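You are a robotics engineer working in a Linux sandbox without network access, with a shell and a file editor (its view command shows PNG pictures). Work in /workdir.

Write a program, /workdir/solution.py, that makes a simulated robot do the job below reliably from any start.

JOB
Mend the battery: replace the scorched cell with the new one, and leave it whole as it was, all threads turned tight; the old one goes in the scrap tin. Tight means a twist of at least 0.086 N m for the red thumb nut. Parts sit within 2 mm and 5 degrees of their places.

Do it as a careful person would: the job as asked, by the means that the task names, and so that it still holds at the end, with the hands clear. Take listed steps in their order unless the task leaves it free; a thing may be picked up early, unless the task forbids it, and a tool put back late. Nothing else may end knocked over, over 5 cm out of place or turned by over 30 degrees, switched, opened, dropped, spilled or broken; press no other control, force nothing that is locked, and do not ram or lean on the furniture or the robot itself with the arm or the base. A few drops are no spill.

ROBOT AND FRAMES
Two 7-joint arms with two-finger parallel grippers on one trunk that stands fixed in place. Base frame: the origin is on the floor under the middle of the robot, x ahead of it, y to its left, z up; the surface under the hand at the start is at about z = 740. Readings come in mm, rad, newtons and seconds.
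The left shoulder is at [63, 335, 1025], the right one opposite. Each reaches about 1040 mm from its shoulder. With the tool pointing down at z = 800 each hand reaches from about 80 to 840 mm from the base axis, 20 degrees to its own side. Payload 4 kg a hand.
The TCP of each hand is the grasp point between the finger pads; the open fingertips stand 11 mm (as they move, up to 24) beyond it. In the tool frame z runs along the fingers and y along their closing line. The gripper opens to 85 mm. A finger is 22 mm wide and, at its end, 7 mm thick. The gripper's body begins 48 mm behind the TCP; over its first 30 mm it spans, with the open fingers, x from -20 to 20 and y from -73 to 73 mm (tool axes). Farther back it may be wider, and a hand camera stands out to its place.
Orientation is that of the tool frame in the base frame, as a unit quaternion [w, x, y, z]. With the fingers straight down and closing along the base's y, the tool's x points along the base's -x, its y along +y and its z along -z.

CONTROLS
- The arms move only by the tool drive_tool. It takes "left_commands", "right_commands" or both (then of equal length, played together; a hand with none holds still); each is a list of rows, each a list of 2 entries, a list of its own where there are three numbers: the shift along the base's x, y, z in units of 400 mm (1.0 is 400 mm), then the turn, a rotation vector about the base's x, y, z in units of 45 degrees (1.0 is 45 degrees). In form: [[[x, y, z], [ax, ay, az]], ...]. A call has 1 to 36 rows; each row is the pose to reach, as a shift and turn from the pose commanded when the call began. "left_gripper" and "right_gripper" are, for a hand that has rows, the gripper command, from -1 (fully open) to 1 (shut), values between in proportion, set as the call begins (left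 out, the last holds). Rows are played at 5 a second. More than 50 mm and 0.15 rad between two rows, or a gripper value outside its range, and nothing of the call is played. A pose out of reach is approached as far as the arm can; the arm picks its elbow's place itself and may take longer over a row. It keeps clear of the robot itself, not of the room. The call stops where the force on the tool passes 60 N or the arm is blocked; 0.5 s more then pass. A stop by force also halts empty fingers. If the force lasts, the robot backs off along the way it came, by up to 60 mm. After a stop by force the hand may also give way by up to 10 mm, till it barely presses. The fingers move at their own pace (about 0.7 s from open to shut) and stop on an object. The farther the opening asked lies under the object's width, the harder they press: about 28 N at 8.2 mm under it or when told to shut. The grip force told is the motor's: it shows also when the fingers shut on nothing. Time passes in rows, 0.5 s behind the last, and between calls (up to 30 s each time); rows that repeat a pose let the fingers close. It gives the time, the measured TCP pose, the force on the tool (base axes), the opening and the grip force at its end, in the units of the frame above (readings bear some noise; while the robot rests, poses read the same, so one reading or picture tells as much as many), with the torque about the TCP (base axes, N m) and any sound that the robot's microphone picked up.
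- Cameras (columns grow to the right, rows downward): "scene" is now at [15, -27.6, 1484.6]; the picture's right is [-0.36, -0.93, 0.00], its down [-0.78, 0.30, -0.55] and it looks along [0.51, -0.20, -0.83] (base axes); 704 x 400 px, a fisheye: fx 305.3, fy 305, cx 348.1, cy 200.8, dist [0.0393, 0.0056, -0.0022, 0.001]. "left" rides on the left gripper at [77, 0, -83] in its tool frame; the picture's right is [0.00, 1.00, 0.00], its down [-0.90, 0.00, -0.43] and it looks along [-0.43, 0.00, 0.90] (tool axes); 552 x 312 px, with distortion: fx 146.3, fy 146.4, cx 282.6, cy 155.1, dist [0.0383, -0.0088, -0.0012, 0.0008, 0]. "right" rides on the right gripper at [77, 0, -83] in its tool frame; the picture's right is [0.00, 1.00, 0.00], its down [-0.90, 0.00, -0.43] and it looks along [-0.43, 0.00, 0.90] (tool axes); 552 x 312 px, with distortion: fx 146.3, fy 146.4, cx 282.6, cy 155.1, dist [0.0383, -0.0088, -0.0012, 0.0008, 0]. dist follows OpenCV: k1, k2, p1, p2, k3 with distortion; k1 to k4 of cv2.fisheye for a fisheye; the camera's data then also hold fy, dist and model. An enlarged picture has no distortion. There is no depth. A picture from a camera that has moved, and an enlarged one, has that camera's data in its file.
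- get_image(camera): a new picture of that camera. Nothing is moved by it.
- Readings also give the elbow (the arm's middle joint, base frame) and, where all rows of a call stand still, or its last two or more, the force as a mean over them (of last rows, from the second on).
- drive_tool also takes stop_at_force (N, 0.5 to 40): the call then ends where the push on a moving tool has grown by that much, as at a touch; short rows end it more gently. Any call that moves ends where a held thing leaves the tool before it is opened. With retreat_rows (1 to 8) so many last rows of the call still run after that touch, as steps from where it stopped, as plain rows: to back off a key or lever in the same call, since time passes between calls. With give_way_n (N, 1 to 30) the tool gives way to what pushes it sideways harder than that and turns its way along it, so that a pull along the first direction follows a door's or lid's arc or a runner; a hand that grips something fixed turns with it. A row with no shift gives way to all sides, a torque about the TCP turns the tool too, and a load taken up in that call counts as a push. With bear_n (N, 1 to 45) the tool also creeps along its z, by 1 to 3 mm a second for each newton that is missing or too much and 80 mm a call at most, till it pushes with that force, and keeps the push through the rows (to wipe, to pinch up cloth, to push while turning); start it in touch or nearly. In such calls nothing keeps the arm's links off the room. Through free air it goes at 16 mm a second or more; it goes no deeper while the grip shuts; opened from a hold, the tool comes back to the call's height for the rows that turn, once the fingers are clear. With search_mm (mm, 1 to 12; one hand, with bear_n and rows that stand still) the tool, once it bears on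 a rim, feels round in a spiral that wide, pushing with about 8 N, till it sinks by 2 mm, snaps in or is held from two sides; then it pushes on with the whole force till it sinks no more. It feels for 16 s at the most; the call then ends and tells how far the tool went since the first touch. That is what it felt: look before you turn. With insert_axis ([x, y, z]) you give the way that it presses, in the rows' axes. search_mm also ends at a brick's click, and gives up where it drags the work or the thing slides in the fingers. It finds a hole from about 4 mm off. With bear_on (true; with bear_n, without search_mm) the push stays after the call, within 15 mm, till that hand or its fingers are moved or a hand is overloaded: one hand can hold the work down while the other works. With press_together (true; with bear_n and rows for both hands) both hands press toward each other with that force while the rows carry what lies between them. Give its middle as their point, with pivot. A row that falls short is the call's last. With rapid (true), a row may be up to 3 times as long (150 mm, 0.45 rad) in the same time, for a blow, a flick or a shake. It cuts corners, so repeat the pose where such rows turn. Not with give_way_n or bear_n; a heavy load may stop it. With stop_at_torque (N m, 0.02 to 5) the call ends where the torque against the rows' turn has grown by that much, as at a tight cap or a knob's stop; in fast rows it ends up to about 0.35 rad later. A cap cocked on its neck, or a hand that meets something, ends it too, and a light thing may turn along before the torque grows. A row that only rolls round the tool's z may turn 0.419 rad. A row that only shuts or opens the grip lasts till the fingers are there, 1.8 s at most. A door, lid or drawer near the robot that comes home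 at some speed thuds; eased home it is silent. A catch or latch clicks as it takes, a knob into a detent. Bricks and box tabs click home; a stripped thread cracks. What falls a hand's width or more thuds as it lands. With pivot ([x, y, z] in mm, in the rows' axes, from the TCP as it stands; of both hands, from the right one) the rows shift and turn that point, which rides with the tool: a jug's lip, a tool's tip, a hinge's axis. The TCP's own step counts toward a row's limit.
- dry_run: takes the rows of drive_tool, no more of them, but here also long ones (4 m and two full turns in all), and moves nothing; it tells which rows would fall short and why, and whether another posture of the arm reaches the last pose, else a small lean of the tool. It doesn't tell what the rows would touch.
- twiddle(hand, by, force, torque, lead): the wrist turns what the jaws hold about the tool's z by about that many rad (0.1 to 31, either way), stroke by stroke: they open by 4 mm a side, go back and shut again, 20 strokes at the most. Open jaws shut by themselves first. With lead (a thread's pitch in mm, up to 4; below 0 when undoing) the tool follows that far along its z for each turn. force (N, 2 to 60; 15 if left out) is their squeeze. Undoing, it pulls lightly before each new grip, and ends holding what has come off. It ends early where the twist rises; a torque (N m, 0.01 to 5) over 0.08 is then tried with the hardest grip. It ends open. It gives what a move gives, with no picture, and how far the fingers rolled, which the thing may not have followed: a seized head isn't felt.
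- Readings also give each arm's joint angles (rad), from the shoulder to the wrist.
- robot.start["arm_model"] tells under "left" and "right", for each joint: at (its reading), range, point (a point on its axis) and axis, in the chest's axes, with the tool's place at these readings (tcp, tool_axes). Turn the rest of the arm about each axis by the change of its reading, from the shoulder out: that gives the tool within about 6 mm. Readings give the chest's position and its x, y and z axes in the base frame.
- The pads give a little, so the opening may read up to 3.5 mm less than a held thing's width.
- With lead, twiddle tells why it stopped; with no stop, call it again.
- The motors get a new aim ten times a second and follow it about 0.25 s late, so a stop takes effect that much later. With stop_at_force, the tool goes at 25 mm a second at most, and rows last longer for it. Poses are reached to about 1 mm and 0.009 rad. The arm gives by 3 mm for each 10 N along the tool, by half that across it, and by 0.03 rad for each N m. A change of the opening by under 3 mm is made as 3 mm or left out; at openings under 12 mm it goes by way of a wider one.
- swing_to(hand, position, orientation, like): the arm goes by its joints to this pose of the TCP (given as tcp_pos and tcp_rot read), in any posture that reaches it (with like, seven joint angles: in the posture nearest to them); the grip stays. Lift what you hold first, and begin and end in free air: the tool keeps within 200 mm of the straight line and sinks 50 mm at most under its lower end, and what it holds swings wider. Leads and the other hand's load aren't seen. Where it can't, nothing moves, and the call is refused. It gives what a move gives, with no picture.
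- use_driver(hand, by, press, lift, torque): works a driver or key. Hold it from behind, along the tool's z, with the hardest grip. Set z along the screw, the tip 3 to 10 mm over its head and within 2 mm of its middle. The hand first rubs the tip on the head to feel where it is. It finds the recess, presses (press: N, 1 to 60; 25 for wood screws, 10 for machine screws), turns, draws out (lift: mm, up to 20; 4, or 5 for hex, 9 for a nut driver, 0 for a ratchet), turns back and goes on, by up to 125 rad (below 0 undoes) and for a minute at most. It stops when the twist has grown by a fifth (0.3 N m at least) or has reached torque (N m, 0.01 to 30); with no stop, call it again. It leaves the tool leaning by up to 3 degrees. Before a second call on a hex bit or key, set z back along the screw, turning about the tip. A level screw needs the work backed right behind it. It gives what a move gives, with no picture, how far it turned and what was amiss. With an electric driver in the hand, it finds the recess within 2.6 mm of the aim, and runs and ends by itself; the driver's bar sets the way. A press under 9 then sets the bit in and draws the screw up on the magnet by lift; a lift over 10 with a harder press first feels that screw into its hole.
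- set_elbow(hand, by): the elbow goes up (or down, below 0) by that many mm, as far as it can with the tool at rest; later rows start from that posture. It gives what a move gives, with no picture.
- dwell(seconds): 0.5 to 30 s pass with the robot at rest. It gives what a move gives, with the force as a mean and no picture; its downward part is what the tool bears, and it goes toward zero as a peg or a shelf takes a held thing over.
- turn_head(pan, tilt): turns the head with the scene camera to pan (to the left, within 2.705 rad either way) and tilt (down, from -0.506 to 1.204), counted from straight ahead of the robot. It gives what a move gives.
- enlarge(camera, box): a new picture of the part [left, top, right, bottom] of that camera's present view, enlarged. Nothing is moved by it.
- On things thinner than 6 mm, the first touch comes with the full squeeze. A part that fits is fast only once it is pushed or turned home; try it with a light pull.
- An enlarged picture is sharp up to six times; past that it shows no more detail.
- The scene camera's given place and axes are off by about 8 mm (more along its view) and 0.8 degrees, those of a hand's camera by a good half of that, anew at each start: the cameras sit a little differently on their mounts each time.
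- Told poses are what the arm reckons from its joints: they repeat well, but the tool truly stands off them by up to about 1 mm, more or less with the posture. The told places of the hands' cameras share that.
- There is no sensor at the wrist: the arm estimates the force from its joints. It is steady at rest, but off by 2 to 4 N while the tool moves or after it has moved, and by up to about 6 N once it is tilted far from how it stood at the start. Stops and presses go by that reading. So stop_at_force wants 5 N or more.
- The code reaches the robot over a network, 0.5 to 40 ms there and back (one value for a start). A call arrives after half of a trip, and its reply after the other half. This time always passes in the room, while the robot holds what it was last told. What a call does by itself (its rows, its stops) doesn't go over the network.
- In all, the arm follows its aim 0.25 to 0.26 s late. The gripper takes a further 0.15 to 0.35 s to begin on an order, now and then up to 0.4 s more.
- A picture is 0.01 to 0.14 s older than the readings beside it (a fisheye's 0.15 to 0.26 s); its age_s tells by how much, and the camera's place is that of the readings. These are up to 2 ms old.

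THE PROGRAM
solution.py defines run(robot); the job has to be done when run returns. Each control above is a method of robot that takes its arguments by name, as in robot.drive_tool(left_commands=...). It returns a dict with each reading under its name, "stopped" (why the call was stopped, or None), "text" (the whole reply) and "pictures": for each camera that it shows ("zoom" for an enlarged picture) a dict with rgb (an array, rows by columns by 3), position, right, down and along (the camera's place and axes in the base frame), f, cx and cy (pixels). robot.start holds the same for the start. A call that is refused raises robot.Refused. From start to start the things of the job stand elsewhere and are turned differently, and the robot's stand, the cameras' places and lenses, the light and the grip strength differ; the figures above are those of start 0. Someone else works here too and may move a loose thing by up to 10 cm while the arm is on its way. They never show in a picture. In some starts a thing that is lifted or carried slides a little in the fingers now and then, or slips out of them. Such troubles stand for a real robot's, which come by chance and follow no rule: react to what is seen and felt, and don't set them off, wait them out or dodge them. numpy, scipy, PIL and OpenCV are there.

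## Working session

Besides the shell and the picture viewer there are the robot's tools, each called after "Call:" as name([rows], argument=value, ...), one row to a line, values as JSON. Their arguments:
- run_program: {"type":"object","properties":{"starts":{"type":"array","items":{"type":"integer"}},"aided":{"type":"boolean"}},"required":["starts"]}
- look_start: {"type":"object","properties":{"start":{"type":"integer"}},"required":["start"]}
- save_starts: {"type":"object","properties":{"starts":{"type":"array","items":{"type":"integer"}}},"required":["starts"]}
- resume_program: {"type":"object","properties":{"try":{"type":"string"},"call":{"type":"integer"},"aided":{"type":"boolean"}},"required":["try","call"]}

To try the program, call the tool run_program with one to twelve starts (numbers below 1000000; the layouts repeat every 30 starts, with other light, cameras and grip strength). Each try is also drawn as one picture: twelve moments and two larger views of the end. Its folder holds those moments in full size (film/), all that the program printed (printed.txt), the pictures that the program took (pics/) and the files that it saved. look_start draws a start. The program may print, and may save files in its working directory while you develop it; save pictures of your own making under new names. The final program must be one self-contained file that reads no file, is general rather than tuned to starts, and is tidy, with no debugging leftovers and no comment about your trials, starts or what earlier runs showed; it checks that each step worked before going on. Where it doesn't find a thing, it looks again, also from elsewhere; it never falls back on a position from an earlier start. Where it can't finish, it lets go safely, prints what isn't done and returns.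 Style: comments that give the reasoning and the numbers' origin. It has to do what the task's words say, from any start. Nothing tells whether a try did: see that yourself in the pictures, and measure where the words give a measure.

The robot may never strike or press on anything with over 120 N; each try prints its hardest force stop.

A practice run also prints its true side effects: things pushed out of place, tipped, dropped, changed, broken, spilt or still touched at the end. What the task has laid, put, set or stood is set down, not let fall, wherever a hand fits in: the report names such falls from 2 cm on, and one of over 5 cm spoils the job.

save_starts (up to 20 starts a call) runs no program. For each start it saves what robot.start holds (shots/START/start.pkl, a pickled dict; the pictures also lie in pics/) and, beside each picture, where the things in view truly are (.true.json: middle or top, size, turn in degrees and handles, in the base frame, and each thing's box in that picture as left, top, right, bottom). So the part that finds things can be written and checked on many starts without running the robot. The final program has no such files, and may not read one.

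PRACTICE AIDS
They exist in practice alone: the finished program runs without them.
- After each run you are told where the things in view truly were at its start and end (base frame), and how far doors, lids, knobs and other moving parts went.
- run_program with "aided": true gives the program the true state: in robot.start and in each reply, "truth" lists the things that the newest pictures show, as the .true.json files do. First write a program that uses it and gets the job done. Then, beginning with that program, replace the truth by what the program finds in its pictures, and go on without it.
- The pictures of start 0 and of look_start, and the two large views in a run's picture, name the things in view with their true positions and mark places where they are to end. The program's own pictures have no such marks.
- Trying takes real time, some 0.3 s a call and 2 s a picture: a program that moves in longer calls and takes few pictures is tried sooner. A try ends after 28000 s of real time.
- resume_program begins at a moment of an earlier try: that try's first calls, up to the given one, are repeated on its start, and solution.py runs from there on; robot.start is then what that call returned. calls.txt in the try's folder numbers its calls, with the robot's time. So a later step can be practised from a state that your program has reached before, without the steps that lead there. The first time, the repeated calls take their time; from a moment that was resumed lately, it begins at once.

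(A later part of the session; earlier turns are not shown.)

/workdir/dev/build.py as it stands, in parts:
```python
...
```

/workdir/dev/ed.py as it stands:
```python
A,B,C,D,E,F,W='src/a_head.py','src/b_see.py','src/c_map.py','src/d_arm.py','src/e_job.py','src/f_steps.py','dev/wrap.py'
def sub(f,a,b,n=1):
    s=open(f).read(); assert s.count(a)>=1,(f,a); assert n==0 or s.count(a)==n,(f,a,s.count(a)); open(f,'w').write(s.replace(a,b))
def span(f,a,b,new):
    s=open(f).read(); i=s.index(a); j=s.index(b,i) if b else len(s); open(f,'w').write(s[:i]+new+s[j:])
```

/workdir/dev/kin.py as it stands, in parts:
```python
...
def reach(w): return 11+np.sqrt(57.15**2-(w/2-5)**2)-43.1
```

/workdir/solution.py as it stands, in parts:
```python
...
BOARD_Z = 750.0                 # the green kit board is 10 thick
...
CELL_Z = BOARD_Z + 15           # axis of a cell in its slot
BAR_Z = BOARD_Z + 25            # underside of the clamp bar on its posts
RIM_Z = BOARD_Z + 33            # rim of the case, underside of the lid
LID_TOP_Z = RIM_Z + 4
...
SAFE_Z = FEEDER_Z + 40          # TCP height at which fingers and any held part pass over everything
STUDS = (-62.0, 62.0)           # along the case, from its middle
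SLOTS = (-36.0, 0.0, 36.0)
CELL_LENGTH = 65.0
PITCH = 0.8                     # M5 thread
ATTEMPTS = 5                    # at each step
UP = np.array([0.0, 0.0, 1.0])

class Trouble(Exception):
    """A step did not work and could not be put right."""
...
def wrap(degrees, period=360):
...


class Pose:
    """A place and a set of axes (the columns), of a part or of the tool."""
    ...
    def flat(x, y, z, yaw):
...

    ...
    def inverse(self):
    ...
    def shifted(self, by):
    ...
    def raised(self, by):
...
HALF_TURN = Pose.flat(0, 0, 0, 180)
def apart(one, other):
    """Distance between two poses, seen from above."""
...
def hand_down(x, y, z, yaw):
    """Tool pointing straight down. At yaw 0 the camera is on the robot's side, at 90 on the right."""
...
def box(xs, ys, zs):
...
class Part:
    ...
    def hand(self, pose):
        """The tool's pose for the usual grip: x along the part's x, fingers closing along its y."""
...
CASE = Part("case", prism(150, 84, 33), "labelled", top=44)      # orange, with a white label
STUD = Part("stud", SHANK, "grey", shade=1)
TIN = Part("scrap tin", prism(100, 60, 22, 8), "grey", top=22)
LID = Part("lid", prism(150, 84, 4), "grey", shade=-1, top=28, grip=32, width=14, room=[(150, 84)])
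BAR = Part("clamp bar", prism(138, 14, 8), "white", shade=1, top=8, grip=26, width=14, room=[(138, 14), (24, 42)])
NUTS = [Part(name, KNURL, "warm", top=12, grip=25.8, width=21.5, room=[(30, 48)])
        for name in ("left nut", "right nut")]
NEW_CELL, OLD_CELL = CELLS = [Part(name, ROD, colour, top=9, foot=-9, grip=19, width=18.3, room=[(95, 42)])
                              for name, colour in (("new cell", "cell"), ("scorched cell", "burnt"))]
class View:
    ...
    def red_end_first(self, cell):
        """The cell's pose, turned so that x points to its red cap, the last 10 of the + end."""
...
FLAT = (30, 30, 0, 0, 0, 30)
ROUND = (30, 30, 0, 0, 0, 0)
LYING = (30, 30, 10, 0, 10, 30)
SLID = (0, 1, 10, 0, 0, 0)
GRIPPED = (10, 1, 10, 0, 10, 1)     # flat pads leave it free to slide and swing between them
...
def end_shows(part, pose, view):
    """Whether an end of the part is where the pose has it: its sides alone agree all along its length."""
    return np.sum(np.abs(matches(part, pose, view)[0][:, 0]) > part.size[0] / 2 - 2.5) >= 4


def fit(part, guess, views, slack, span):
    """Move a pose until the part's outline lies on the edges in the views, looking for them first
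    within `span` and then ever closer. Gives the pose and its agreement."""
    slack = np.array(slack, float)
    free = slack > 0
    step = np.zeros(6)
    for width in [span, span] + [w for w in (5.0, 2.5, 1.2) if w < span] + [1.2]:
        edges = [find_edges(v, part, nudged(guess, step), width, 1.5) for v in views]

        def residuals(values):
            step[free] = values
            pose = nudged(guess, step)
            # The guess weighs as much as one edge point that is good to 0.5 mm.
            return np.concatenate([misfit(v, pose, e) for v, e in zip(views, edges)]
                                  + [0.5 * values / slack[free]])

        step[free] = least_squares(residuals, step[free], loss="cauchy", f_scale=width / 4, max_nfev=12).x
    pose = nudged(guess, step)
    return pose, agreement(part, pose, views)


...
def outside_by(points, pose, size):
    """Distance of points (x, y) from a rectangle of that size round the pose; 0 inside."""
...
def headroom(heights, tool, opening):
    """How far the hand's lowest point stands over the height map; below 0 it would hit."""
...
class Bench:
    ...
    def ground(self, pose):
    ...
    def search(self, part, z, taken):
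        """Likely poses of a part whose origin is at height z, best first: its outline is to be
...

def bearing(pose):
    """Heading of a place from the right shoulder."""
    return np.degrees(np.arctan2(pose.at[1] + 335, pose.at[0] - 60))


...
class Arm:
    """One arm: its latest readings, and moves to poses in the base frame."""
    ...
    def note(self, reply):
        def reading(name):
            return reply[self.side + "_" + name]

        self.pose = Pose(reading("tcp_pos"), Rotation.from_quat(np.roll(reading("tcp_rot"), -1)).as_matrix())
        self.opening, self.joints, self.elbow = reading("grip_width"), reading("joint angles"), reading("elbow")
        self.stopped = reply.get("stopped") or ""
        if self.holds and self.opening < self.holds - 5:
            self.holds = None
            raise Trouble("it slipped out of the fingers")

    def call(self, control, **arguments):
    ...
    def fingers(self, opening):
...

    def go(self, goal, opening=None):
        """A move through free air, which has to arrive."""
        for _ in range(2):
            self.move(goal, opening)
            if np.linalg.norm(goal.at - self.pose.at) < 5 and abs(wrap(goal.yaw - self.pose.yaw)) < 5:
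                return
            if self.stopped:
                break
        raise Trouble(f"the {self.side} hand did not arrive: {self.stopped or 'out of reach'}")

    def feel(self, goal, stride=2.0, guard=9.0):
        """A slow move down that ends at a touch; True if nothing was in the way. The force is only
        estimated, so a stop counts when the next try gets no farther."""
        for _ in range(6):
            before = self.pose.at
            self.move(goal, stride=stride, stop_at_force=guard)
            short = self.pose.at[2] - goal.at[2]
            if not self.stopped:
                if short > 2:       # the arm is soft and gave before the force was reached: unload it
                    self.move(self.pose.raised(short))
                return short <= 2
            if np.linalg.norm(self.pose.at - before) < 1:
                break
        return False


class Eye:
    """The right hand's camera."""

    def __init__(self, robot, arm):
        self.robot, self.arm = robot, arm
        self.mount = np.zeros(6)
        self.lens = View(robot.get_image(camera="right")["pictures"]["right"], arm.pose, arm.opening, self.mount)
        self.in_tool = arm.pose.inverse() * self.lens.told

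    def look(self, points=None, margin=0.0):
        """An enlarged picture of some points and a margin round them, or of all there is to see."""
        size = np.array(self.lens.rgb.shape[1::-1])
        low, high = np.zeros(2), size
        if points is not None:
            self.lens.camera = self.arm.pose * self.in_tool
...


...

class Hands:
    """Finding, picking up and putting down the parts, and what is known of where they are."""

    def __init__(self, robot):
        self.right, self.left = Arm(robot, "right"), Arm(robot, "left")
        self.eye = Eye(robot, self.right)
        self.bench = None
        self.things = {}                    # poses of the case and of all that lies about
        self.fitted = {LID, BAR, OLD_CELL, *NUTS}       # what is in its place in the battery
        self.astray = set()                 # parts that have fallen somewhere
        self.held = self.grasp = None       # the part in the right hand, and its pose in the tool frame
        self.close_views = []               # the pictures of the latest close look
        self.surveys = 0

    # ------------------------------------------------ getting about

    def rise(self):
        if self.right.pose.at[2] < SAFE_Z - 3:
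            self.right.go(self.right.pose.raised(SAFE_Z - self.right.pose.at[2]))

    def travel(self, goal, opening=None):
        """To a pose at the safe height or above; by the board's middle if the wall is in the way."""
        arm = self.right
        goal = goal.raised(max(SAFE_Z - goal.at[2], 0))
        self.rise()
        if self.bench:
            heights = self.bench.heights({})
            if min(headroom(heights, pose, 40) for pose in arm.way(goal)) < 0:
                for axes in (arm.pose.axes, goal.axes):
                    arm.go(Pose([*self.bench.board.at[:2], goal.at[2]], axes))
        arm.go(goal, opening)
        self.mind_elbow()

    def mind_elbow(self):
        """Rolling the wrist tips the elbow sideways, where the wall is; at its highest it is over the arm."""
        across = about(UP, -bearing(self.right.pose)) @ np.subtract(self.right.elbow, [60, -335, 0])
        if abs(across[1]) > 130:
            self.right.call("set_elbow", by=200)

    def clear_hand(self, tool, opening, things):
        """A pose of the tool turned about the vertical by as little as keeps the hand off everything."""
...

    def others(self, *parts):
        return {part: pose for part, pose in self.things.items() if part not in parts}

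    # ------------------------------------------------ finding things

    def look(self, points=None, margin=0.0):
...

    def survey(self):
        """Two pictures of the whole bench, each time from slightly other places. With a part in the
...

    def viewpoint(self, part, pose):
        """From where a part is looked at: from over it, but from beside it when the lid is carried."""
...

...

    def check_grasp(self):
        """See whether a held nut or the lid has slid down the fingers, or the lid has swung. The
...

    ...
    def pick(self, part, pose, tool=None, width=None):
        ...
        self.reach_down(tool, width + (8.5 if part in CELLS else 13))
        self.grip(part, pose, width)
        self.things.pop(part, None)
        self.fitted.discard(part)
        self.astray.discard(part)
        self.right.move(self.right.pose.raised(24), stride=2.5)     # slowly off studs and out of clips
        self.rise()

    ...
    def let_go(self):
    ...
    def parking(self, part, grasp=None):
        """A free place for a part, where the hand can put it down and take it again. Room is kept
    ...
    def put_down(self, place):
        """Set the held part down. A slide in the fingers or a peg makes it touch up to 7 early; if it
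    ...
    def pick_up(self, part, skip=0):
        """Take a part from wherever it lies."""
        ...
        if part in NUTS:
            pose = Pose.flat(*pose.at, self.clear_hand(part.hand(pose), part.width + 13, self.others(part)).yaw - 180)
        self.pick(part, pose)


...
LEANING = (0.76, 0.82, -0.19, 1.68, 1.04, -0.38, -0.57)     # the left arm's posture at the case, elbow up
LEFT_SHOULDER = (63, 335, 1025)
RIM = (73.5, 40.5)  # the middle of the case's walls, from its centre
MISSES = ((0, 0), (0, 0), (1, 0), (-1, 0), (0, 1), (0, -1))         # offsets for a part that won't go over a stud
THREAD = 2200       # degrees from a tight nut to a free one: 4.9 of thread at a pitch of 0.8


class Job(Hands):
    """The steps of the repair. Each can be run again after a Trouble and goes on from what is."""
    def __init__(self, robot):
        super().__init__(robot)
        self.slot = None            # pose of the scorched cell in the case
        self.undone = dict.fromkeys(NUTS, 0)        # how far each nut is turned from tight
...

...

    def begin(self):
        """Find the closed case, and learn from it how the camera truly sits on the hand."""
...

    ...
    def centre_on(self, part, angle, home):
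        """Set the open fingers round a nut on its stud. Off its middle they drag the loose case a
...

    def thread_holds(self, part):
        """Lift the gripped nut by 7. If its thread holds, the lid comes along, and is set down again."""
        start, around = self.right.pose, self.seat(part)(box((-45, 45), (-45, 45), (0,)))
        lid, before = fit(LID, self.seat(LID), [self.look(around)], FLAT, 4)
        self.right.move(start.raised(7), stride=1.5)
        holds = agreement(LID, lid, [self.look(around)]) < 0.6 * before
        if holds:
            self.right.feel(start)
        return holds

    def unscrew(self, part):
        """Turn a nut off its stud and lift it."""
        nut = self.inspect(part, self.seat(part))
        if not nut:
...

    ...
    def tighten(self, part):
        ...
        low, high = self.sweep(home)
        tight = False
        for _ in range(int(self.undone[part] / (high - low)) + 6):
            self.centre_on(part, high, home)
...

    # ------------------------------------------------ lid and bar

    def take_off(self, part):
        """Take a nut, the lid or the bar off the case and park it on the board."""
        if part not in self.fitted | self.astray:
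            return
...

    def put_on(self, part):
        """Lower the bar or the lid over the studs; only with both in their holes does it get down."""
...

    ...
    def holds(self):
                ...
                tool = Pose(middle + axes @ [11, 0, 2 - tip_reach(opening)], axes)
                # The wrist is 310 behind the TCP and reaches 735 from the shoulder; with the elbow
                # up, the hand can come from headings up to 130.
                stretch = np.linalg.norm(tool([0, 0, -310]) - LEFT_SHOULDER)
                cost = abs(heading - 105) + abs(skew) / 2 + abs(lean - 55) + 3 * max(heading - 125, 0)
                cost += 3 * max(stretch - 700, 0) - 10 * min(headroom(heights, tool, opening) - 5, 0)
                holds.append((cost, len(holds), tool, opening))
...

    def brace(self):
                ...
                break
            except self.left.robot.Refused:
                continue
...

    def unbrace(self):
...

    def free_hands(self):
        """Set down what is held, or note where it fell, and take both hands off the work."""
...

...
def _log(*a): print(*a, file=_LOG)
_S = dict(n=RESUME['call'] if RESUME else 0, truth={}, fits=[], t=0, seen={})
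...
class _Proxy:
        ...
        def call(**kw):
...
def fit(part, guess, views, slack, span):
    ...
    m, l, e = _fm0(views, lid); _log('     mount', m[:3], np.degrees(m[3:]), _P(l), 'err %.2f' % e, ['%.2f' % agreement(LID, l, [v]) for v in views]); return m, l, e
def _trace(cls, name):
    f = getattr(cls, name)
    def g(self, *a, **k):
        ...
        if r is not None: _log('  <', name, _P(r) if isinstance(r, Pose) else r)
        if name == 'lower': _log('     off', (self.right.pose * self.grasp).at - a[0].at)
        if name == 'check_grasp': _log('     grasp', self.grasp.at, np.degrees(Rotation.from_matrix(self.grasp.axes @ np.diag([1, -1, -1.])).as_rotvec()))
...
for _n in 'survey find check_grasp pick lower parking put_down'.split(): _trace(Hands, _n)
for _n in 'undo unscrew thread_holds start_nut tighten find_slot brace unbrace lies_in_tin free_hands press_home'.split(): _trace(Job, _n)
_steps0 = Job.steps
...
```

```bash
cd /workdir && cp -r src dev/src_026 && cat > /tmp/e1.py <<'EOF'
exec(open('dev/ed.py').read())
# ---- arm
sub(D,'''        self.stopped = reply.get("stopped") or ""
''','''        self.force, self.stopped = np.linalg.norm(reading("wrist_force")), reply.get("stopped") or ""
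''')
span(D,'    def go(self, goal','class Eye:','''    def go(self, goal, opening=None):
        """A move through free air, which has to arrive. If it is held up, the hand goes back."""
        start = self.pose
        for _ in range(2):
            self.move(goal, opening)
            if np.linalg.norm(goal.at - self.pose.at) < 5 and abs(wrap(goal.yaw - self.pose.yaw)) < 5:
                return
            if self.stopped or self.force > 12:     # twice what the estimate may be off
                break
        reason = self.stopped or "it is held up or out of reach"
        self.move(start)
        raise Trouble(f"the {self.side} hand did not arrive: {reason}")

    def feel(self, goal, stride=2.0, guard=9.0, way=-UP):
        """A slow move that ends at a touch; True if nothing was in the way. The force is only
        estimated, so a stop counts when the next try gets no farther."""
        for _ in range(6):
            before = self.pose.at
            self.move(goal, stride=stride, stop_at_force=guard)
            short = (goal.at - self.pose.at) @ way
            if not self.stopped:
                if short > 2:       # the arm is soft and gave before the force was reached: unload it
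                    self.move(self.pose.shifted(-short * way))
                return short <= 2
            if np.linalg.norm(self.pose.at - before) < 1:
                break
        return False


''')
sub(D,'''def bearing(pose):
    """Heading of a place from the right shoulder."""
    return np.degrees(np.arctan2(pose.at[1] + 335, pose.at[0] - 60))
''','''SHOULDERS = dict(left=np.array([63, 335, 1025]), right=np.array([63, -335, 1025]))


def bearing(pose):
    """Heading of a place from the right shoulder."""
    x, y, _ = pose.at - SHOULDERS["right"]
    return np.degrees(np.arctan2(y, x))


def spare_reach(side, tool):
    """The wrist is 310 behind the TCP, and gets no farther than 730 from the shoulder."""
    return 730 - np.linalg.norm(tool([0, 0, -310]) - SHOULDERS[side])
''')
sub(F,'LEFT_SHOULDER = (63, 335, 1025)\n','')
sub(F,'''                # The wrist is 310 behind the TCP and reaches 735 from the shoulder; with the elbow
                # up, the hand can come from headings up to 130.
                stretch = np.linalg.norm(tool([0, 0, -310]) - LEFT_SHOULDER)
''','''                # With the elbow up, the hand can come from headings up to 130.
''')
sub(F,'''cost += 3 * max(stretch - 700, 0) - 10 * min(headroom(heights, tool, opening) - 5, 0)''',
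      '''cost += 3 * max(30 - spare_reach("left", tool), 0) + 10 * max(5 - headroom(heights, tool, opening), 0)''')
sub(E,'np.subtract(self.right.elbow, [60, -335, 0])','(self.right.elbow - SHOULDERS["right"])')

# ---- seeing
sub(B,'''SLID = (0''','''FALLEN = (30, 30, 10, 10, 10, 30)
SLID = (0''')
sub(B,'''    slack = np.array(slack, float)
''','''    slack = np.array(slack, float) * [1, 1, 1, 1, 1, part not in (STUD, *NUTS)]     # a round one shows no turn
''')
sub(B,'ROUND = (30, 30, 0, 0, 0, 0)\n','')
sub(B,'''    """Whether an end of the part is where the pose has it: its sides alone agree all along its length."""
    return np.sum(''','''    """Whether an end of the part is where the pose has it: its sides alone agree all along its length."""
    return part in NUTS or np.sum(''')
sub(F,'ROUND','FLAT',0)

# ---- hands
span(E,'class Hands:','    def mind_elbow','''class Hands:
    """Finding, picking up and putting down the parts, and what is known of where they are."""

    def __init__(self, robot):
        self.right, self.left = Arm(robot, "right"), Arm(robot, "left")
        self.eye = Eye(robot, self.right)
        self.bench = None
        self.things = {}                    # poses of the case and of all that lies about
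        self.fitted = {LID, BAR, OLD_CELL, *NUTS}       # what is in its place in the battery
        self.astray = set()                 # parts that have slipped out and fallen somewhere
        self.slot = None                    # pose of the scorched cell in the case
        self.undone = dict.fromkeys(NUTS, 0)            # how far each nut is turned from tight
        self.held = self.grasp = None       # the part in the right hand, and its pose in the tool frame
        self.close_views = []               # the pictures of the latest close look
        self.surveys = 0
        self.attempt = 0                    # at the present step; later attempts try other ways

    def seat(self, part):
        """Where a part belongs in the battery."""
        case = self.things[CASE]
        if part in CELLS:
            return case * self.slot
        if part in NUTS:
            height = LID_TOP_Z - BOARD_Z + PITCH * np.clip(self.undone[part], 0, THREAD) / 360
            return case * Pose.flat(STUDS[NUTS.index(part)], 0, height, 0)
        return case.raised((RIM_Z if part is LID else BAR_Z) - BOARD_Z)

    def over_case(self, pose):
        return outside_by(pose.at[:2], self.things[CASE], CASE.size) == 0

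    def others(self, *parts):
        return {part: pose for part, pose in self.things.items() if part not in parts}

    # ------------------------------------------------ getting about

    def rise(self):
        if self.right.pose.at[2] < SAFE_Z - 3:
            self.right.go(self.right.pose.raised(SAFE_Z - self.right.pose.at[2]))

    def travel(self, goal, opening=None):
        """To a pose at the safe height or above; by the board's middle if the wall is in the way.
        The map has wall and leaflet as near as they can be, so past that the hand feels its way."""
        arm = self.right
        goal = goal.raised(max(SAFE_Z - goal.at[2], 0))
        self.rise()
        if self.bench:
            heights, width = self.bench.heights({}), opening or arm.opening
            if min(headroom(heights, pose, width) for pose in arm.way(goal)) < 0:
                middle = Pose([*self.bench.board.at[:2], goal.at[2]], goal.axes)
                arm.go(Pose(middle.at, arm.pose.axes), opening)
                arm.go(middle)
                way = (goal.at - middle.at) / max(apart(goal, middle), 1)
                if headroom(heights, goal, width) < 0 and not arm.feel(goal, stride=12, way=way):
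                    arm.go(middle)
                    raise Trouble("there is no room for the hand")
        arm.go(goal, opening)
        self.mind_elbow()

''')
sub(E,'''    def others(self, *parts):
        return {part: pose for part, pose in self.things.items() if part not in parts}

    # ------------------------------------------------ finding things''','''    # ------------------------------------------------ finding things''')
span(E,'    def viewpoint(','    def check_grasp','''    def viewpoint(self, part, pose, opening):
        """From where a part is looked at: from over it, but from beside it when the lid is carried,
        and from nearer the board's middle where the hand has no room or does not reach."""
        wish = part.hand(pose) if not self.held else Pose(pose.at, self.right.pose.axes)
        if self.held is LID:
            wish = LID.hand(pose).shifted(-110 * pose.axes[:, 1])
        heights = self.bench.heights({})
        for place in np.linspace(wish.at[:2], self.bench.board.at[:2], 9):
            tool = self.clear_hand(hand_down(*place, SAFE_Z, wish.yaw), opening, {})
            if headroom(heights, tool, opening) >= 0 and spare_reach("right", tool) > 10:
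                break
        return tool

    def inspect(self, part, guess):
        """A part's pose from close by, or None if it is not near the guess."""
        opening = self.right.opening if self.held else 85 if part in (LID, CASE) else 40
        for _ in range(3):
            tool = self.viewpoint(part, guess, opening)
            self.travel(tool, None if self.held else opening)
            views = [self.look(guess(part.points), 15)]
            pose, quality = fit(part, guess, views, FLAT, 12)
            if (part in CELLS or part in self.astray) and quality > 0.15:
                # A cell may lie on pegs, a fallen part on anything: a second picture gives the height.
                inward = np.copysign(70, (self.bench.board.at - pose.at)[:2] @ pose.axes[:2, 1]) * pose.axes[:, 1]
                self.travel(tool.shifted(inward * [1, 1, 0]))
                views.append(self.look(pose(part.points), 20))
                pose, quality = fit(part, pose, views, *((LYING, 8) if part in CELLS else (FALLEN, 12)))
                if part in CELLS:
                    pose = views[0].red_end_first(pose) * Pose.flat(0.75, 0, 0, 0)      # half its pole
            elif part in NUTS and part not in self.fitted and self.bench.ground(pose) != pose.at[2]:
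                pose, quality = fit(part, pose.raised(self.bench.ground(pose) - pose.at[2]), views, FLAT, 12)
            # The tin is as grey as the table, so where it nears the board's edge its outline is lost.
            if quality > (0.28 if part is TIN else 0.4) and end_shows(part, pose, views[0]) and apart(pose, guess) < 12:
                self.close_views = views
                return pose
            if quality < 0.25:
                return None
            guess = pose
        return None

    def built_in(self, part, pose):
        """Whether what was taken for a loose part is its like in the battery: a nut or a good cell."""
        likes = [self.seat(nut) for nut in self.fitted & set(NUTS)] if part in NUTS else []
        if part in CELLS and self.slot:
            likes = [self.things[CASE] * Pose.flat(along, 0, CELL_Z - BOARD_Z, 0)
                     for along in SLOTS if abs(along - self.slot.at[0]) > 1]
        return any(np.linalg.norm(pose.at - like.at) < 10 for like in likes)

    def find(self, part):
        """Look at a part where it was; if it is not there, search the bench, and for a fallen part
        the top of the case too. The closed case is found by its lid."""
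        seen, lift = (LID, RIM_Z - BOARD_Z) if part is CASE and LID in self.fitted else (part, 0)
        before, level = self.things.get(part), BOARD_Z - part.foot + lift
        guesses = [before.raised(lift)] if before else self.bench.search(seen, level, self.things)
        for attempt in range(4):
            for guess in guesses:
                if before and part not in CELLS and abs(wrap(guess.yaw - before.yaw)) > 90:
                    guess = guess * HALF_TURN           # keep it the same way round
                pose = self.inspect(seen, guess)
                if pose and not self.built_in(part, pose):
                    self.things[part] = pose.raised(-lift)
                    return self.things[part]
            if attempt < 3:
                self.survey()
                guesses = self.bench.search(seen, level, {} if attempt else self.others(part))
                if part in self.astray:
                    guesses += filter(self.over_case, self.bench.search(part, RIM_Z + 4 - part.foot, {}))
        raise Trouble(f"the {part.name} was not found")

''')
sub(E,'''        self.grip(part, pose, width)
        self.things.pop''','''        if part not in self.fitted:         # a loose part may have been moved since it was found
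            view = self.look(pose(part.points), 10)
            seen, quality = fit(part, pose, [view], FLAT, 4)
            self.probe = (part.name, round(quality, 2), bool(end_shows(part, seen, view)), (pose.inverse() * seen).at, wrap(seen.yaw - pose.yaw))
        self.grip(part, pose, width)
        self.things.pop''')
sub(E,'''            pose = Pose.flat(*pose.at, self.clear_hand(part.hand(pose), part.width + 13, self.others(part)).yaw - 180)
''','''            tool = part.hand(Pose.flat(*pose.at, pose.yaw + 60 * skip))
            pose = Pose.flat(*pose.at, self.clear_hand(tool, part.width + 13, self.others(part)).yaw - 180)
''')
sub(A,'''PITCH = 0.8                     # M5 thread
''','''PITCH = 0.8                     # M5 thread
THREAD = 2200                   # degrees from a tight nut to a free one: 4.9 of thread
''')
sub(F,'THREAD = 2200       # degrees from a tight nut to a free one: 4.9 of thread at a pitch of 0.8\n','')
span(F,'        self.slot = None            # pose','    def begin(','''        self.refused = robot.Refused
        self.bracing = None         # the left hand's way back, while it holds the case
        self.rest_joints = self.left.joints

''')
sub(F,'except self.left.robot.Refused:','except self.refused:')
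span(F,'    def thread_holds','    def unscrew','''    def thread_holds(self, part):
        """Lift the gripped nut by 7, then to 18. If its thread holds, the lid comes along and no
        longer fits its outline; then it is set down again."""
        start, around = self.right.pose, self.seat(part)(box((-45, 45), (-45, 45), (0,)))
        lid, before = fit(LID, self.seat(LID), [self.look(around)], FLAT, 4)
        for lift in (7, 18):
            self.right.move(start.raised(lift), stride=1.5)
            if agreement(LID, lid, [self.look(around)]) < 0.6 * before:
                self.right.feel(start)
                return True
        return False

''')
span(F,'''        if part not in self.fitted | self.astray:''','    def put_on','''        if part not in self.fitted:
            return
        self.survey()
        self.find(CASE)
        place = self.parking(part)
        if part in NUTS:
            self.unscrew(part)
        else:
            self.pick(part, self.seat(part))
        self.put_down(place)

''')
span(F,'    def free_hands',None,'''    def note_fall(self):
        """What has slipped out is looked for under the hand. A cell that falls over its slot is
        caught by the clips, and has to be pulled or pressed from there."""
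        part, pose = self.held, self.right.pose * self.grasp
        self.held = self.grasp = None
        over_case = self.over_case(pose)
        if part in self.fitted or (over_case and part in CELLS and apart(pose, self.seat(part)) < 6):
            self.fitted.add(part)
        else:
            level = self.seat(part).at[2] + 3 if over_case else self.bench.ground(pose) - part.foot
            self.things[part] = Pose.flat(*pose.at[:2], level, pose.yaw)
            self.astray.add(part)

    def free_hands(self):
        """Take both hands off the work, and park what is held or has fallen. A fallen cell is left
        to its own step, which takes it however it lies."""
        if self.held and not self.right.holds:
            self.note_fall()
        if self.held in self.fitted:
            self.let_go()
        if not self.held and self.right.pose.at[2] < SAFE_Z - 3:
            self.right.fingers(max(self.right.opening, 27))
        self.rise()
        self.unbrace()
        for part in self.astray - set(CELLS):
            self.survey()
            self.pick_up(part, self.attempt - 1)
        if self.held:
            self.put_down(self.parking(self.held, self.grasp))

    def finish(self):
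        place = self.bench.board if self.bench else self.right.pose
        self.travel(hand_down(*place.at[:2], 1020, 90), 85)

    def steps(self):
        return ([("find the battery", self.begin), ("find the tin and the new cell", self.take_stock)]
                + [(f"take off the {part.name}", partial(self.take_off, part)) for part in (*NUTS, LID, BAR)]
                + [("put the scorched cell in the tin", self.scrap_old_cell), ("fit the new cell", self.fit_new_cell)]
                + [(f"put on the {part.name}", partial(self.put_on, part)) for part in (BAR, LID)]
                + [(f"screw on the {part.name}", partial(self.screw_on, part)) for part in NUTS]
                + [("take the hands clear", self.finish)])

    def carry_out(self, name, step):
        """Try a step till it works. A picture that shows nothing of use ends in a ValueError."""
        for self.attempt in range(ATTEMPTS):
            try:
                self.free_hands()
                step()
                return True
            except (Trouble, self.refused, ValueError) as trouble:
                print(f"{name}: {trouble}")
        return False


def run(robot):
    job = Job(robot)
    steps = job.steps()
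    while steps and job.carry_out(*steps[0]):
        steps.pop(0)
    if steps:
        job.astray.clear()
        job.carry_out("let go", job.finish)
        print("Not done:", "; ".join(name for name, _ in steps))
    else:
        print("The battery is mended.")
''')
sub(W,"""        if name == 'lower':""","""        if name == 'pick' and getattr(self, 'probe', None): _log('     PROBE', *self.probe); self.probe = None
        if name == 'lower':""")
sub(W,"""def _trace(cls""","""_ag0 = agreement
def agreement(part, pose, views):
    q = _ag0(part, pose, views)
    if _tb.extract_stack(limit=2)[0].name == 'thread_holds': _log('     agree %.2f' % q)
    return q
def _trace(cls""")
sub(W,"tighten find_slot brace unbrace lies_in_tin free_hands press_home","tighten find_slot brace lies_in_tin note_fall press_home")
# forced slips for practice
open(W,'a').write('''
def force_slips(*plan):
    """plan: (part name, nth grip of it, mode, value): 'lift' mm over the grip height, or 'carry' share of the first long level move"""
    plan = list(plan); grips = {}; st = {}
    grip0, move0 = Hands.grip, Arm.move
    def grip(self, part, pose, width):
        grip0(self, part, pose, width); grips[part.name] = grips.get(part.name, 0) + 1
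        st.clear()
        for p in plan:
            if p[0] == part.name and p[1] == grips[part.name]: st.update(p=p, z=self.right.pose.at[2])
    def move(self, goal, opening=None, stride=35.0, **o):
        if st and self.side == 'right' and self.holds:
            _, _, mode, v = st['p']; at = None
            if mode == 'lift' and goal.at[2] > st['z'] + v - 0.5: at = Pose([*goal.at[:2], st['z'] + v], goal.axes)
            if mode == 'carry' and apart(goal, self.pose) > 40:
                w = self.way(goal, 5); at = w[min(int(v * len(w)), len(w) - 1)]
            if at:
                st.clear(); move0(self, at, None, stride, **o); _log('#### FORCED SLIP', _S['n'])
                w = self.opening; self.fingers(w + 4); self.fingers(0)
                raise Trouble("it slipped out of the fingers (forced)")
        move0(self, goal, opening, stride, **o)
    Hands.grip, Arm.move = grip, move
''')
EOF
python3 /tmp/e1.py && python3 dev/build.py dev && cat >> solution.py <<'EOF'
force_slips(('left nut',1,'lift',18),('right nut',1,'lift',25),('lid',1,'lift',24),('clamp bar',1,'lift',24),('scorched cell',1,'lift',22))
EOF
grep -n "ROUND" solution.py; python3 -m pyflakes solution.py 2>/dev/null | head
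```

```text
(no output)
```

```bash
cd /workdir && for d in runs/026_*; do awk '/^==== 1[01]/{if(n)printf "%d ",n; n=0} / twidd /{n++} END{print n, FILENAME}' $d/log.txt; done; grep twidd runs/026_start0/log.txt | tail -4 | cut -c1-330
```

```text
13 13 runs/026_start0/log.txt
13 13 runs/026_start12/log.txt
13 13 runs/026_start15/log.txt
13 13 runs/026_start16/log.txt
13 0 runs/026_start17/log.txt
13 13 runs/026_start19/log.txt
13 13 runs/026_start20/log.txt
13 13 runs/026_start21/log.txt
13 13 runs/026_start33/log.txt
13 13 runs/026_start43/log.txt
13 13 runs/026_start44/log.txt
 runs/026_start53/log.txt
 523 1057s r twidd 396.6 -518.2 813.9 y20.0 t0.3 w32.8 F [0.9 2.  1.7] j7 -92 ey -330   ['fingers rolled: 3.054', 'strokes: 2']
 527 1071s r twidd 395.4 -518.0 812.5 y20.1 t0.4 w32.8 F [-0.4  1.1  1.4] j7 -93 ey -328   ['fingers rolled: 3.054', 'strokes: 2']
 531 1090s r twidd 395.1 -518.0 812.6 y113.5 t0.2 w32.5 F [-0.2  1.4  0. ] j7 -20 ey -398  STOP the twist at the wrist rose to the torque asked for ['fingers rolled: 1.222', 'strokes: 3']
 535 1105s r twidd 394.8 -517.3 812.8 y-167.7 t0.3 w33.7 F [-0.5  0.4  3.3] j7 38 ey -449  STOP the twist at the wrist rose to the torque asked for ['fingers rolled: 0.017', 'strokes: 2']
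```

```bash
cd /workdir && cat > /tmp/e2.py <<'EOF'
exec(open('dev/ed.py').read())
span(F,'''        tight = False
''','''    # ------------------------------------------------ lid and bar''','''        rises = 0
        for _ in range(int(self.undone[part] / (high - low)) + 6):
            stroke = 17 if rises else high - low - 5
            self.centre_on(part, high, home)
            self.right.call("twiddle", by=float(np.radians(stroke)), lead=PITCH, torque=0.16 if rises else 0.13)
            rises = rises + 1 if "rose to the torque" in self.right.stopped else 0
            if not rises:
                self.undone[part] -= stroke
            elif rises == 2 and self.undone[part] < THREAD / 3:
                self.undone[part] = 0
                return self.rise()
            elif rises == 2:
                self.unscrew(part)
                raise Trouble(f"the {part.name} binds before it is down")
        raise Trouble(f"the {part.name} does not get tight")

''')
span(F,'    def note_fall','    def finish','''    def note_fall(self):
        """What has slipped out is looked for under the hand. A cell that falls over its slot is
        caught by the clips, and is pulled or pressed from there."""
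        part, pose = self.held, self.right.pose * self.grasp
        self.held = self.grasp = None
        if part in CELLS and apart(pose, self.seat(part)) < 6:
            self.fitted.add(part)
            return
        level = self.seat(part).at[2] + 3 if self.over_case(pose) else self.bench.ground(pose) - part.foot
        self.things[part] = Pose.flat(*pose.at[:2], level, pose.yaw)
        self.fitted.discard(part)
        self.astray.add(part)

    def fetch(self, part):
        """Take up a fallen part. A nut that sits on its stud may be in the thread."""
        self.survey()
        if part in NUTS and apart(self.find(part), self.seat(part)) < 2.5:
            self.account(part)
            self.fitted.add(part)
            self.unscrew(part)
        else:
            self.pick_up(part, self.attempt - 1)

    def free_hands(self):
        """Take both hands off the work, and park what is held or has fallen. A fallen cell is left
        to its own step, which takes it however it lies."""
        if self.held and not self.right.holds:
            self.note_fall()
        if self.held in self.fitted:
            self.let_go()
        if not self.held and self.right.pose.at[2] < SAFE_Z - 3:
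            self.right.fingers(max(self.right.opening, 27))
        self.rise()
        self.unbrace()
        for part in self.astray - set(CELLS):
            self.fetch(part)
        if self.held:
            self.put_down(self.parking(self.held, self.grasp))

''')
sub(F,'self.account(part)','self.forget(part)')
sub(E,'''        self.things.pop(part, None)
        self.fitted.discard(part)
        self.astray.discard(part)
''','''        self.forget(part)
''')
sub(E,'''    def others(self''','''    def forget(self, part):
        """A part is no longer where it was."""
        self.things.pop(part, None)
        self.fitted.discard(part)
        self.astray.discard(part)

    def others(self''')
EOF
python3 /tmp/e2.py && python3 dev/build.py dev 8 && cat >> solution.py <<'EOF'
force_slips(('left nut',1,'lift',18),('right nut',1,'lift',25),('lid',1,'lift',24),('clamp bar',1,'lift',24),('scorched cell',1,'lift',22),('new cell',1,'carry',0.99))
EOF
echo ok
```

```text
ok
```

Call:
run_program(starts=[24,25,28,29], aided=true)

```text
start 24: the program ran to its end; ended at 658 s after 519 calls; force stops 0; side effects: none; picture: runs/027_start24/film.png
truly, at the start (base frame, mm): battery case middle [429.0, -412.0, 772.0], turned -65.0 degrees; battery case lid middle [429.0, -412.0, 797.0], turned -65.0 degrees; cell middle [587.0, -438.0, 759.0], turned 163.0 degrees; red thumb nut middle [403.0, -356.0, 793.0], turned -65.0 degrees; red thumb nut middle [455.0, -469.0, 793.0], turned -65.0 degrees; scrap tin top [492.0, -559.0, 754.0], turned 152.0 degrees; mailer right front ear middle [338.0, -60.0, 741.0], turned to -0.0 degrees (shut 90.0, open 0.0); mailer right outer wall middle [425.0, -70.0, 741.0], turned to -0.0 degrees (shut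 90.0, open 0.0); label middle [525.0, -190.0, 816.0], turned -90.0 degrees; mailer right wall top middle [425.0, -105.0, 741.0], turned to 0.0 degrees (shut 90.0, open 0.0); mailer front wall middle [337.0, 50.0, 741.0], turned to 0.0 degrees (shut 90.0, open 0.0); mailer middle [425.0, 50.0, 741.0], turned -90.0 degrees; mailer right inner wall middle [425.0, -139.0, 741.0], turned to 0.0 degrees (shut 90.0, open 0.0); green kit board middle [461.0, -469.0, 748.0], turned -81.0 degrees; mailer right back ear middle [512.0, -60.0, 741.0], turned to 0.0 degrees (shut 90.0, open 0.0); scrap tin middle [492.0, -559.0, 761.0], turned 152.0 degrees
truly, at the end (base frame, mm): battery case middle [461.0, -484.0, 772.0], turned 47.0 degrees; white clamp bar middle [410.0, -601.0, 754.0], turned 167.0 degrees; battery case lid middle [421.0, -379.0, 764.0], turned -133.0 degrees; cell middle [436.0, -510.0, 765.0], turned 47.0 degrees; cell middle [585.0, -437.0, 759.0], turned 163.0 degrees; cell middle [486.0, -458.0, 765.0], turned 47.0 degrees; red thumb nut middle [351.0, -453.0, 756.0], turned 84.0 degrees; red thumb nut middle [340.0, -332.0, 756.0], turned 179.0 degrees; scorched cell middle [461.0, -484.0, 765.0], turned 47.0 degrees; scrap tin top [507.0, -575.0, 754.0], turned 145.0 degrees; green kit board middle [461.0, -469.0, 748.0], turned -81.0 degrees; scrap tin middle [507.0, -575.0, 761.0], turned 145.0 degrees; mailer front wall middle [337.0, 50.0, 741.0], turned to 0.0 degrees (shut 90.0, open 0.0); mailer middle [425.0, 50.0, 741.0], turned -90.0 degrees; mailer left front ear middle [338.0, 160.0, 741.0], turned to -0.0 degrees (shut 90.0, open 0.0); mailer left outer wall middle [425.0, 170.0, 741.0], turned to -0.0 degrees (shut 90.0, open 0.0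)
truly, parts that move: mailer right front ear turns from 90 (shut) to 0 (open) degrees: -0 at the start, -0 to -0 on the way, -0 at the end; mailer right outer wall turns from 90 (shut) to 0 (open) degrees: -0 at the start, -0 to -0 on the way, -0 at the end; mailer right wall top turns from 90 (shut) to 0 (open) degrees: 0 at the start, 0 to 0 on the way, 0 at the end; mailer front wall turns from 90 (shut) to 0 (open) degrees: 0 at the start, 0 to 0 on the way, 0 at the end; mailer right inner wall turns from 90 (shut) to 0 (open) degrees: 0 at the start, 0 to 0 on the way, 0 at the end; mailer right back ear turns from 90 (shut) to 0 (open) degrees: 0 at the start, 0 to 0 on the way, 0 at the end; mailer left front ear turns from 90 (shut) to 0 (open) degrees: -0 at the start, -0 to -0 on the way, -0 at the end; mailer left outer wall turns from 90 (shut) to 0 (open) degrees: -0 at the start, -0 to -0 on the way, -0 at the end
take off the left nut: it slipped out of the fingers (forced)
take off the right nut: it slipped out of the fingers (forced)
take off the lid: it slipped out of the fingers (forced)
take off the clamp bar: it slipped out of the fingers (forced)
put the scorched cell in the tin: the left hand cannot get to the case
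put the scorched cell in the tin: the left hand cannot get to the case
put the scorched cell in the tin: the left hand cannot get to the case
put the scorched cell in the tin: the left hand cannot get to the case
put the scorched cell in the tin: the left hand cannot get to the case
Not done: put the scorched cell in the tin; fit the new cell

start 25: the program ran to its end; ended at 713 s after 548 calls; force stops 0; side effects: none; picture: runs/027_start25/film.png
truly, at the start (base frame, mm): battery case middle [400.0, -446.0, 772.0], turned -64.0 degrees; battery case lid middle [400.0, -446.0, 797.0], turned -64.0 degrees; cell middle [567.0, -313.0, 759.0], turned 6.0 degrees; red thumb nut middle [373.0, -390.0, 793.0], turned -64.0 degrees; red thumb nut middle [427.0, -502.0, 793.0], turned -64.0 degrees; scrap tin top [527.0, -503.0, 754.0], turned -89.0 degrees; label middle [475.0, -140.0, 816.0], turned -90.0 degrees; mailer right outer wall middle [375.0, -20.0, 741.0], turned to -0.0 degrees (shut 90.0, open 0.0); mailer right wall top middle [375.0, -55.0, 741.0], turned to 0.0 degrees (shut 90.0, open 0.0); mailer right inner wall middle [375.0, -89.0, 741.0], turned to 0.0 degrees (shut 90.0, open 0.0); mailer right back ear middle [462.0, -10.0, 741.0], turned to 0.0 degrees (shut 90.0, open 0.0); mailer right front ear middle [288.0, -10.0, 741.0], turned to -0.0 degrees (shut 90.0, open 0.0); scrap tin middle [527.0, -503.0, 761.0], turned -89.0 degrees; mailer middle [375.0, 100.0, 741.0], turned -90.0 degrees; mailer back wall middle [463.0, 100.0, 741.0], turned to -0.0 degrees (shut 90.0, open 0.0); mailer front wall middle [287.0, 100.0, 741.0], turned to 0.0 degrees (shut 90.0, open 0.0)
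truly, at the end (base frame, mm): battery case middle [465.0, -420.0, 772.0], turned 56.0 degrees; white clamp bar middle [337.0, -464.0, 754.0], turned -109.0 degrees; battery case lid middle [407.0, -323.0, 764.0], turned -124.0 degrees; cell middle [445.0, -450.0, 765.0], turned 56.0 degrees; cell middle [568.0, -312.0, 759.0], turned 6.0 degrees; cell middle [485.0, -390.0, 765.0], turned 56.0 degrees; red thumb nut middle [351.0, -539.0, 756.0], turned -48.0 degrees; red thumb nut middle [323.0, -388.0, 756.0], turned -159.0 degrees; scorched cell middle [465.0, -420.0, 765.0], turned 56.0 degrees; scrap tin top [529.0, -502.0, 754.0], turned -92.0 degrees; green kit board middle [425.0, -405.0, 748.0], turned -89.0 degrees; scrap tin middle [529.0, -502.0, 761.0], turned -92.0 degrees; mailer middle [375.0, 100.0, 741.0], turned -90.0 degrees; mailer front wall middle [287.0, 100.0, 741.0], turned to 0.0 degrees (shut 90.0, open 0.0); mailer back wall middle [463.0, 100.0, 741.0], turned to -0.0 degrees (shut 90.0, open 0.0); battery leaflet middle [702.0, -437.0, 873.0], turned -92.0 degrees
truly, parts that move: mailer right outer wall turns from 90 (shut) to 0 (open) degrees: -0 at the start, -0 to -0 on the way, -0 at the end; mailer right wall top turns from 90 (shut) to 0 (open) degrees: 0 at the start, 0 to 0 on the way, 0 at the end; mailer right inner wall turns from 90 (shut) to 0 (open) degrees: 0 at the start, 0 to 0 on the way, 0 at the end; mailer right back ear turns from 90 (shut) to 0 (open) degrees: 0 at the start, 0 to 0 on the way, 0 at the end; mailer right front ear turns from 90 (shut) to 0 (open) degrees: -0 at the start, -0 to -0 on the way, -0 at the end; mailer back wall turns from 90 (shut) to 0 (open) degrees: -0 at the start, -0 to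 -0 on the way, -0 at the end; mailer front wall turns from 90 (shut) to 0 (open) degrees: 0 at the start, 0 to 0 on the way, 0 at the end; mailer left outer wall turns from 90 (shut) to 0 (open) degrees: -0 at the start, -0 to -0 on the way, -0 at the end
take off the left nut: it slipped out of the fingers (forced)
take off the right nut: it slipped out of the fingers (forced)
take off the lid: it slipped out of the fingers (forced)
take off the clamp bar: it slipped out of the fingers (forced)
put the scorched cell in the tin: the left hand cannot get to the case
put the scorched cell in the tin: the left hand cannot get to the case
put the scorched cell in the tin: the left hand cannot get to the case
put the scorched cell in the tin: the left hand cannot get to the case
put the scorched cell in the tin: the left hand cannot get to the case
Not done: put the scorched cell in the tin; fit the new cell

start 28: the program ran to its end; ended at 313 s after 205 calls; force stops 0; side effects: none; picture: runs/027_start28/film.png
truly, at the start (base frame, mm): battery case middle [425.0, -537.0, 772.0], turned -98.0 degrees; battery case lid middle [425.0, -537.0, 797.0], turned -98.0 degrees; cell middle [376.0, -397.0, 759.0], turned -51.0 degrees; red thumb nut middle [433.0, -475.0, 793.0], turned -98.0 degrees; red thumb nut middle [416.0, -598.0, 793.0], turned -98.0 degrees; scrap tin top [537.0, -481.0, 754.0], turned 100.0 degrees; mailer middle [375.0, 0.0, 741.0], turned -90.0 degrees; mailer right outer wall middle [375.0, -120.0, 741.0], turned to -0.0 degrees (shut 90.0, open 0.0); mailer front wall middle [287.0, 0.0, 741.0], turned to 0.0 degrees (shut 90.0, open 0.0); label middle [475.0, -240.0, 816.0], turned -90.0 degrees; mailer back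 wall middle [463.0, 0.0, 741.0], turned to -0.0 degrees (shut 90.0, open 0.0); mailer right front ear middle [288.0, -110.0, 741.0], turned to -0.0 degrees (shut 90.0, open 0.0); mailer right wall top middle [375.0, -155.0, 741.0], turned to 0.0 degrees (shut 90.0, open 0.0); mailer right back ear middle [462.0, -110.0, 741.0], turned to 0.0 degrees (shut 90.0, open 0.0); mailer right inner wall middle [375.0, -189.0, 741.0], turned to 0.0 degrees (shut 90.0, open 0.0); mailer left outer wall middle [375.0, 120.0, 741.0], turned to -0.0 degrees (shut 90.0, open 0.0)
truly, at the end (base frame, mm): battery case middle [479.0, -479.0, 772.0], turned 5.0 degrees; white clamp bar middle [479.0, -479.0, 779.0], turned 5.0 degrees; battery case lid middle [479.0, -479.0, 797.0], turned 5.0 degrees; cell middle [375.0, -395.0, 759.0], turned -51.0 degrees; red thumb nut middle [316.0, -509.0, 756.0], turned 97.0 degrees; red thumb nut middle [540.0, -474.0, 793.0], turned 5.0 degrees; scrap tin top [606.0, -414.0, 750.0], turned 146.0 degrees; green kit board middle [435.0, -514.0, 748.0], turned -84.0 degrees; mailer left outer wall middle [375.0, 120.0, 741.0], turned to -0.0 degrees (shut 90.0, open 0.0); mailer left wall top middle [375.0, 155.0, 741.0], turned to 0.0 degrees (shut 90.0, open 0.0); mailer left front ear middle [288.0, 110.0, 741.0], turned to -0.0 degrees (shut 90.0, open 0.0); mailer left back ear middle [462.0, 110.0, 741.0], turned to 0.0 degrees (shut 90.0, open 0.0); mailer left inner wall middle [375.0, 189.0, 741.0], turned to 0.0 degrees (shut 90.0, open 0.0); scrap tin middle [607.0, -414.0, 757.0], turned 146.0 degrees; mailer middle [375.0, 0.0, 741.0], turned -90.0 degrees; mailer front wall middle [287.0, 0.0, 741.0], turned to 0.0 degrees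 (shut 90.0, open 0.0)
truly, parts that move: mailer right outer wall turns from 90 (shut) to 0 (open) degrees: -0 at the start, -0 to -0 on the way, -0 at the end; mailer front wall turns from 90 (shut) to 0 (open) degrees: 0 at the start, 0 to 0 on the way, 0 at the end; mailer back wall turns from 90 (shut) to 0 (open) degrees: -0 at the start, -0 to -0 on the way, -0 at the end; mailer right front ear turns from 90 (shut) to 0 (open) degrees: -0 at the start, -0 to -0 on the way, -0 at the end; mailer right wall top turns from 90 (shut) to 0 (open) degrees: 0 at the start, 0 to 0 on the way, 0 at the end; mailer right back ear turns from 90 (shut) to 0 (open) degrees: 0 at the start, 0 to 0 on the way, 0 at the end; mailer right inner wall turns from 90 (shut) to 0 (open) degrees: 0 at the start, 0 to 0 on the way, 0 at the end; mailer left outer wall turns from 90 (shut) to 0 (open) degrees: -0 at the start, -0 to -0 on the way, -0 at the end
take off the left nut: it slipped out of the fingers (forced)
take off the right nut: the right nut is not on its stud
take off the right nut: the right nut is not on its stud
take off the right nut: the right nut is not on its stud
take off the right nut: the right nut is not on its stud
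take off the right nut: the right nut is not on its stud
Not done: take off the right nut; take off the lid; take off the clamp bar; put the scorched cell in the tin; fit the new cell

start 29: the program ran to its end; ended at 733 s after 584 calls; force stops 0; side effects: none; picture: runs/027_start29/film.png
truly, at the start (base frame, mm): battery case middle [413.0, -532.0, 772.0], turned -78.0 degrees; battery case lid middle [413.0, -532.0, 797.0], turned -78.0 degrees; cell middle [558.0, -383.0, 759.0], turned 176.0 degrees; red thumb nut middle [401.0, -471.0, 793.0], turned -78.0 degrees; red thumb nut middle [426.0, -593.0, 793.0], turned -78.0 degrees; scrap tin top [536.0, -515.0, 754.0], turned 175.0 degrees; scrap tin middle [536.0, -515.0, 761.0], turned 175.0 degrees; label middle [475.0, -190.0, 816.0], turned -90.0 degrees; green kit board middle [431.0, -479.0, 748.0], turned -85.0 degrees; label feeder middle [536.0, -190.0, 777.0], turned -90.0 degrees; mailer right lid wing middle [550.0, -50.0, 741.0], turned to 0.0 degrees (shut 90.0, open 0.0); battery leaflet middle [741.0, -420.0, 873.0], turned -82.0 degrees; mailer right back ear middle [462.0, -60.0, 741.0], turned to 0.0 degrees (shut 90.0, open 0.0); mailer lid middle [549.0, 50.0, 741.0], turned to -0.0 degrees (shut 90.0, open 0.0); mailer back wall middle [463.0, 50.0, 741.0], turned to -0.0 degrees (shut 90.0, open 0.0); mailer tuck flap middle [632.0, 50.0, 741.0], turned to -0.0 degrees (shut 90.0, open 0.0)
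truly, at the end (base frame, mm): battery case middle [489.0, -578.0, 772.0], turned 63.0 degrees; white clamp bar middle [345.0, -420.0, 754.0], turned -88.0 degrees; battery case lid middle [412.0, -469.0, 764.0], turned -102.0 degrees; cell middle [472.0, -610.0, 765.0], turned 63.0 degrees; cell middle [560.0, -380.0, 759.0], turned 178.0 degrees; cell middle [506.0, -546.0, 765.0], turned 63.0 degrees; red thumb nut middle [337.0, -552.0, 756.0], turned 110.0 degrees; red thumb nut middle [330.0, -511.0, 756.0], turned 142.0 degrees; scorched cell middle [489.0, -578.0, 765.0], turned 63.0 degrees; scrap tin top [580.0, -469.0, 754.0], turned 137.0 degrees; green kit board middle [431.0, -479.0, 748.0], turned -85.0 degrees; scrap tin middle [580.0, -469.0, 761.0], turned 137.0 degrees; mailer middle [375.0, 50.0, 741.0], turned -90.0 degrees; mailer left outer wall middle [375.0, 170.0, 741.0], turned to -0.0 degrees (shut 90.0, open 0.0); mailer front wall middle [287.0, 50.0, 741.0], turned to 0.0 degrees (shut 90.0, open 0.0); mailer back wall middle [463.0, 50.0, 741.0], turned to -0.0 degrees (shut 90.0, open 0.0)
truly, parts that move: mailer right lid wing turns from 90 (shut) to 0 (open) degrees: 0 at the start, 0 to 0 on the way, 0 at the end; mailer right back ear turns from 90 (shut) to 0 (open) degrees: 0 at the start, 0 to 0 on the way, 0 at the end; mailer lid turns from 90 (shut) to 0 (open) degrees: -0 at the start, -0 to -0 on the way, -0 at the end; mailer back wall turns from 90 (shut) to 0 (open) degrees: -0 at the start, -0 to -0 on the way, -0 at the end; mailer tuck flap turns from 90 (shut) to 0 (open) degrees: -0 at the start, -0 to -0 on the way, -0 at the end; mailer left outer wall turns from 90 (shut) to 0 (open) degrees: -0 at the start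, -0 to -0 on the way, -0 at the end; mailer front wall turns from 90 (shut) to 0 (open) degrees: 0 at the start, 0 to 0 on the way, 0 at the end; mailer left wall top turns from 90 (shut) to 0 (open) degrees: 0 at the start, 0 to 0 on the way, 0 at the end
take off the left nut: it slipped out of the fingers (forced)
take off the right nut: it slipped out of the fingers (forced)
take off the right nut: it slipped out of the fingers
take off the lid: it slipped out of the fingers (forced)
take off the clamp bar: it slipped out of the fingers (forced)
put the scorched cell in the tin: the left hand cannot get to the case
put the scorched cell in the tin: the left hand cannot get to the case
put the scorched cell in the tin: the left hand cannot get to the case
put the scorched cell in the tin: the left hand cannot get to the case
put the scorched cell in the tin: the left hand cannot get to the case
Not done: put the scorched cell in the tin; fit the new cell
```

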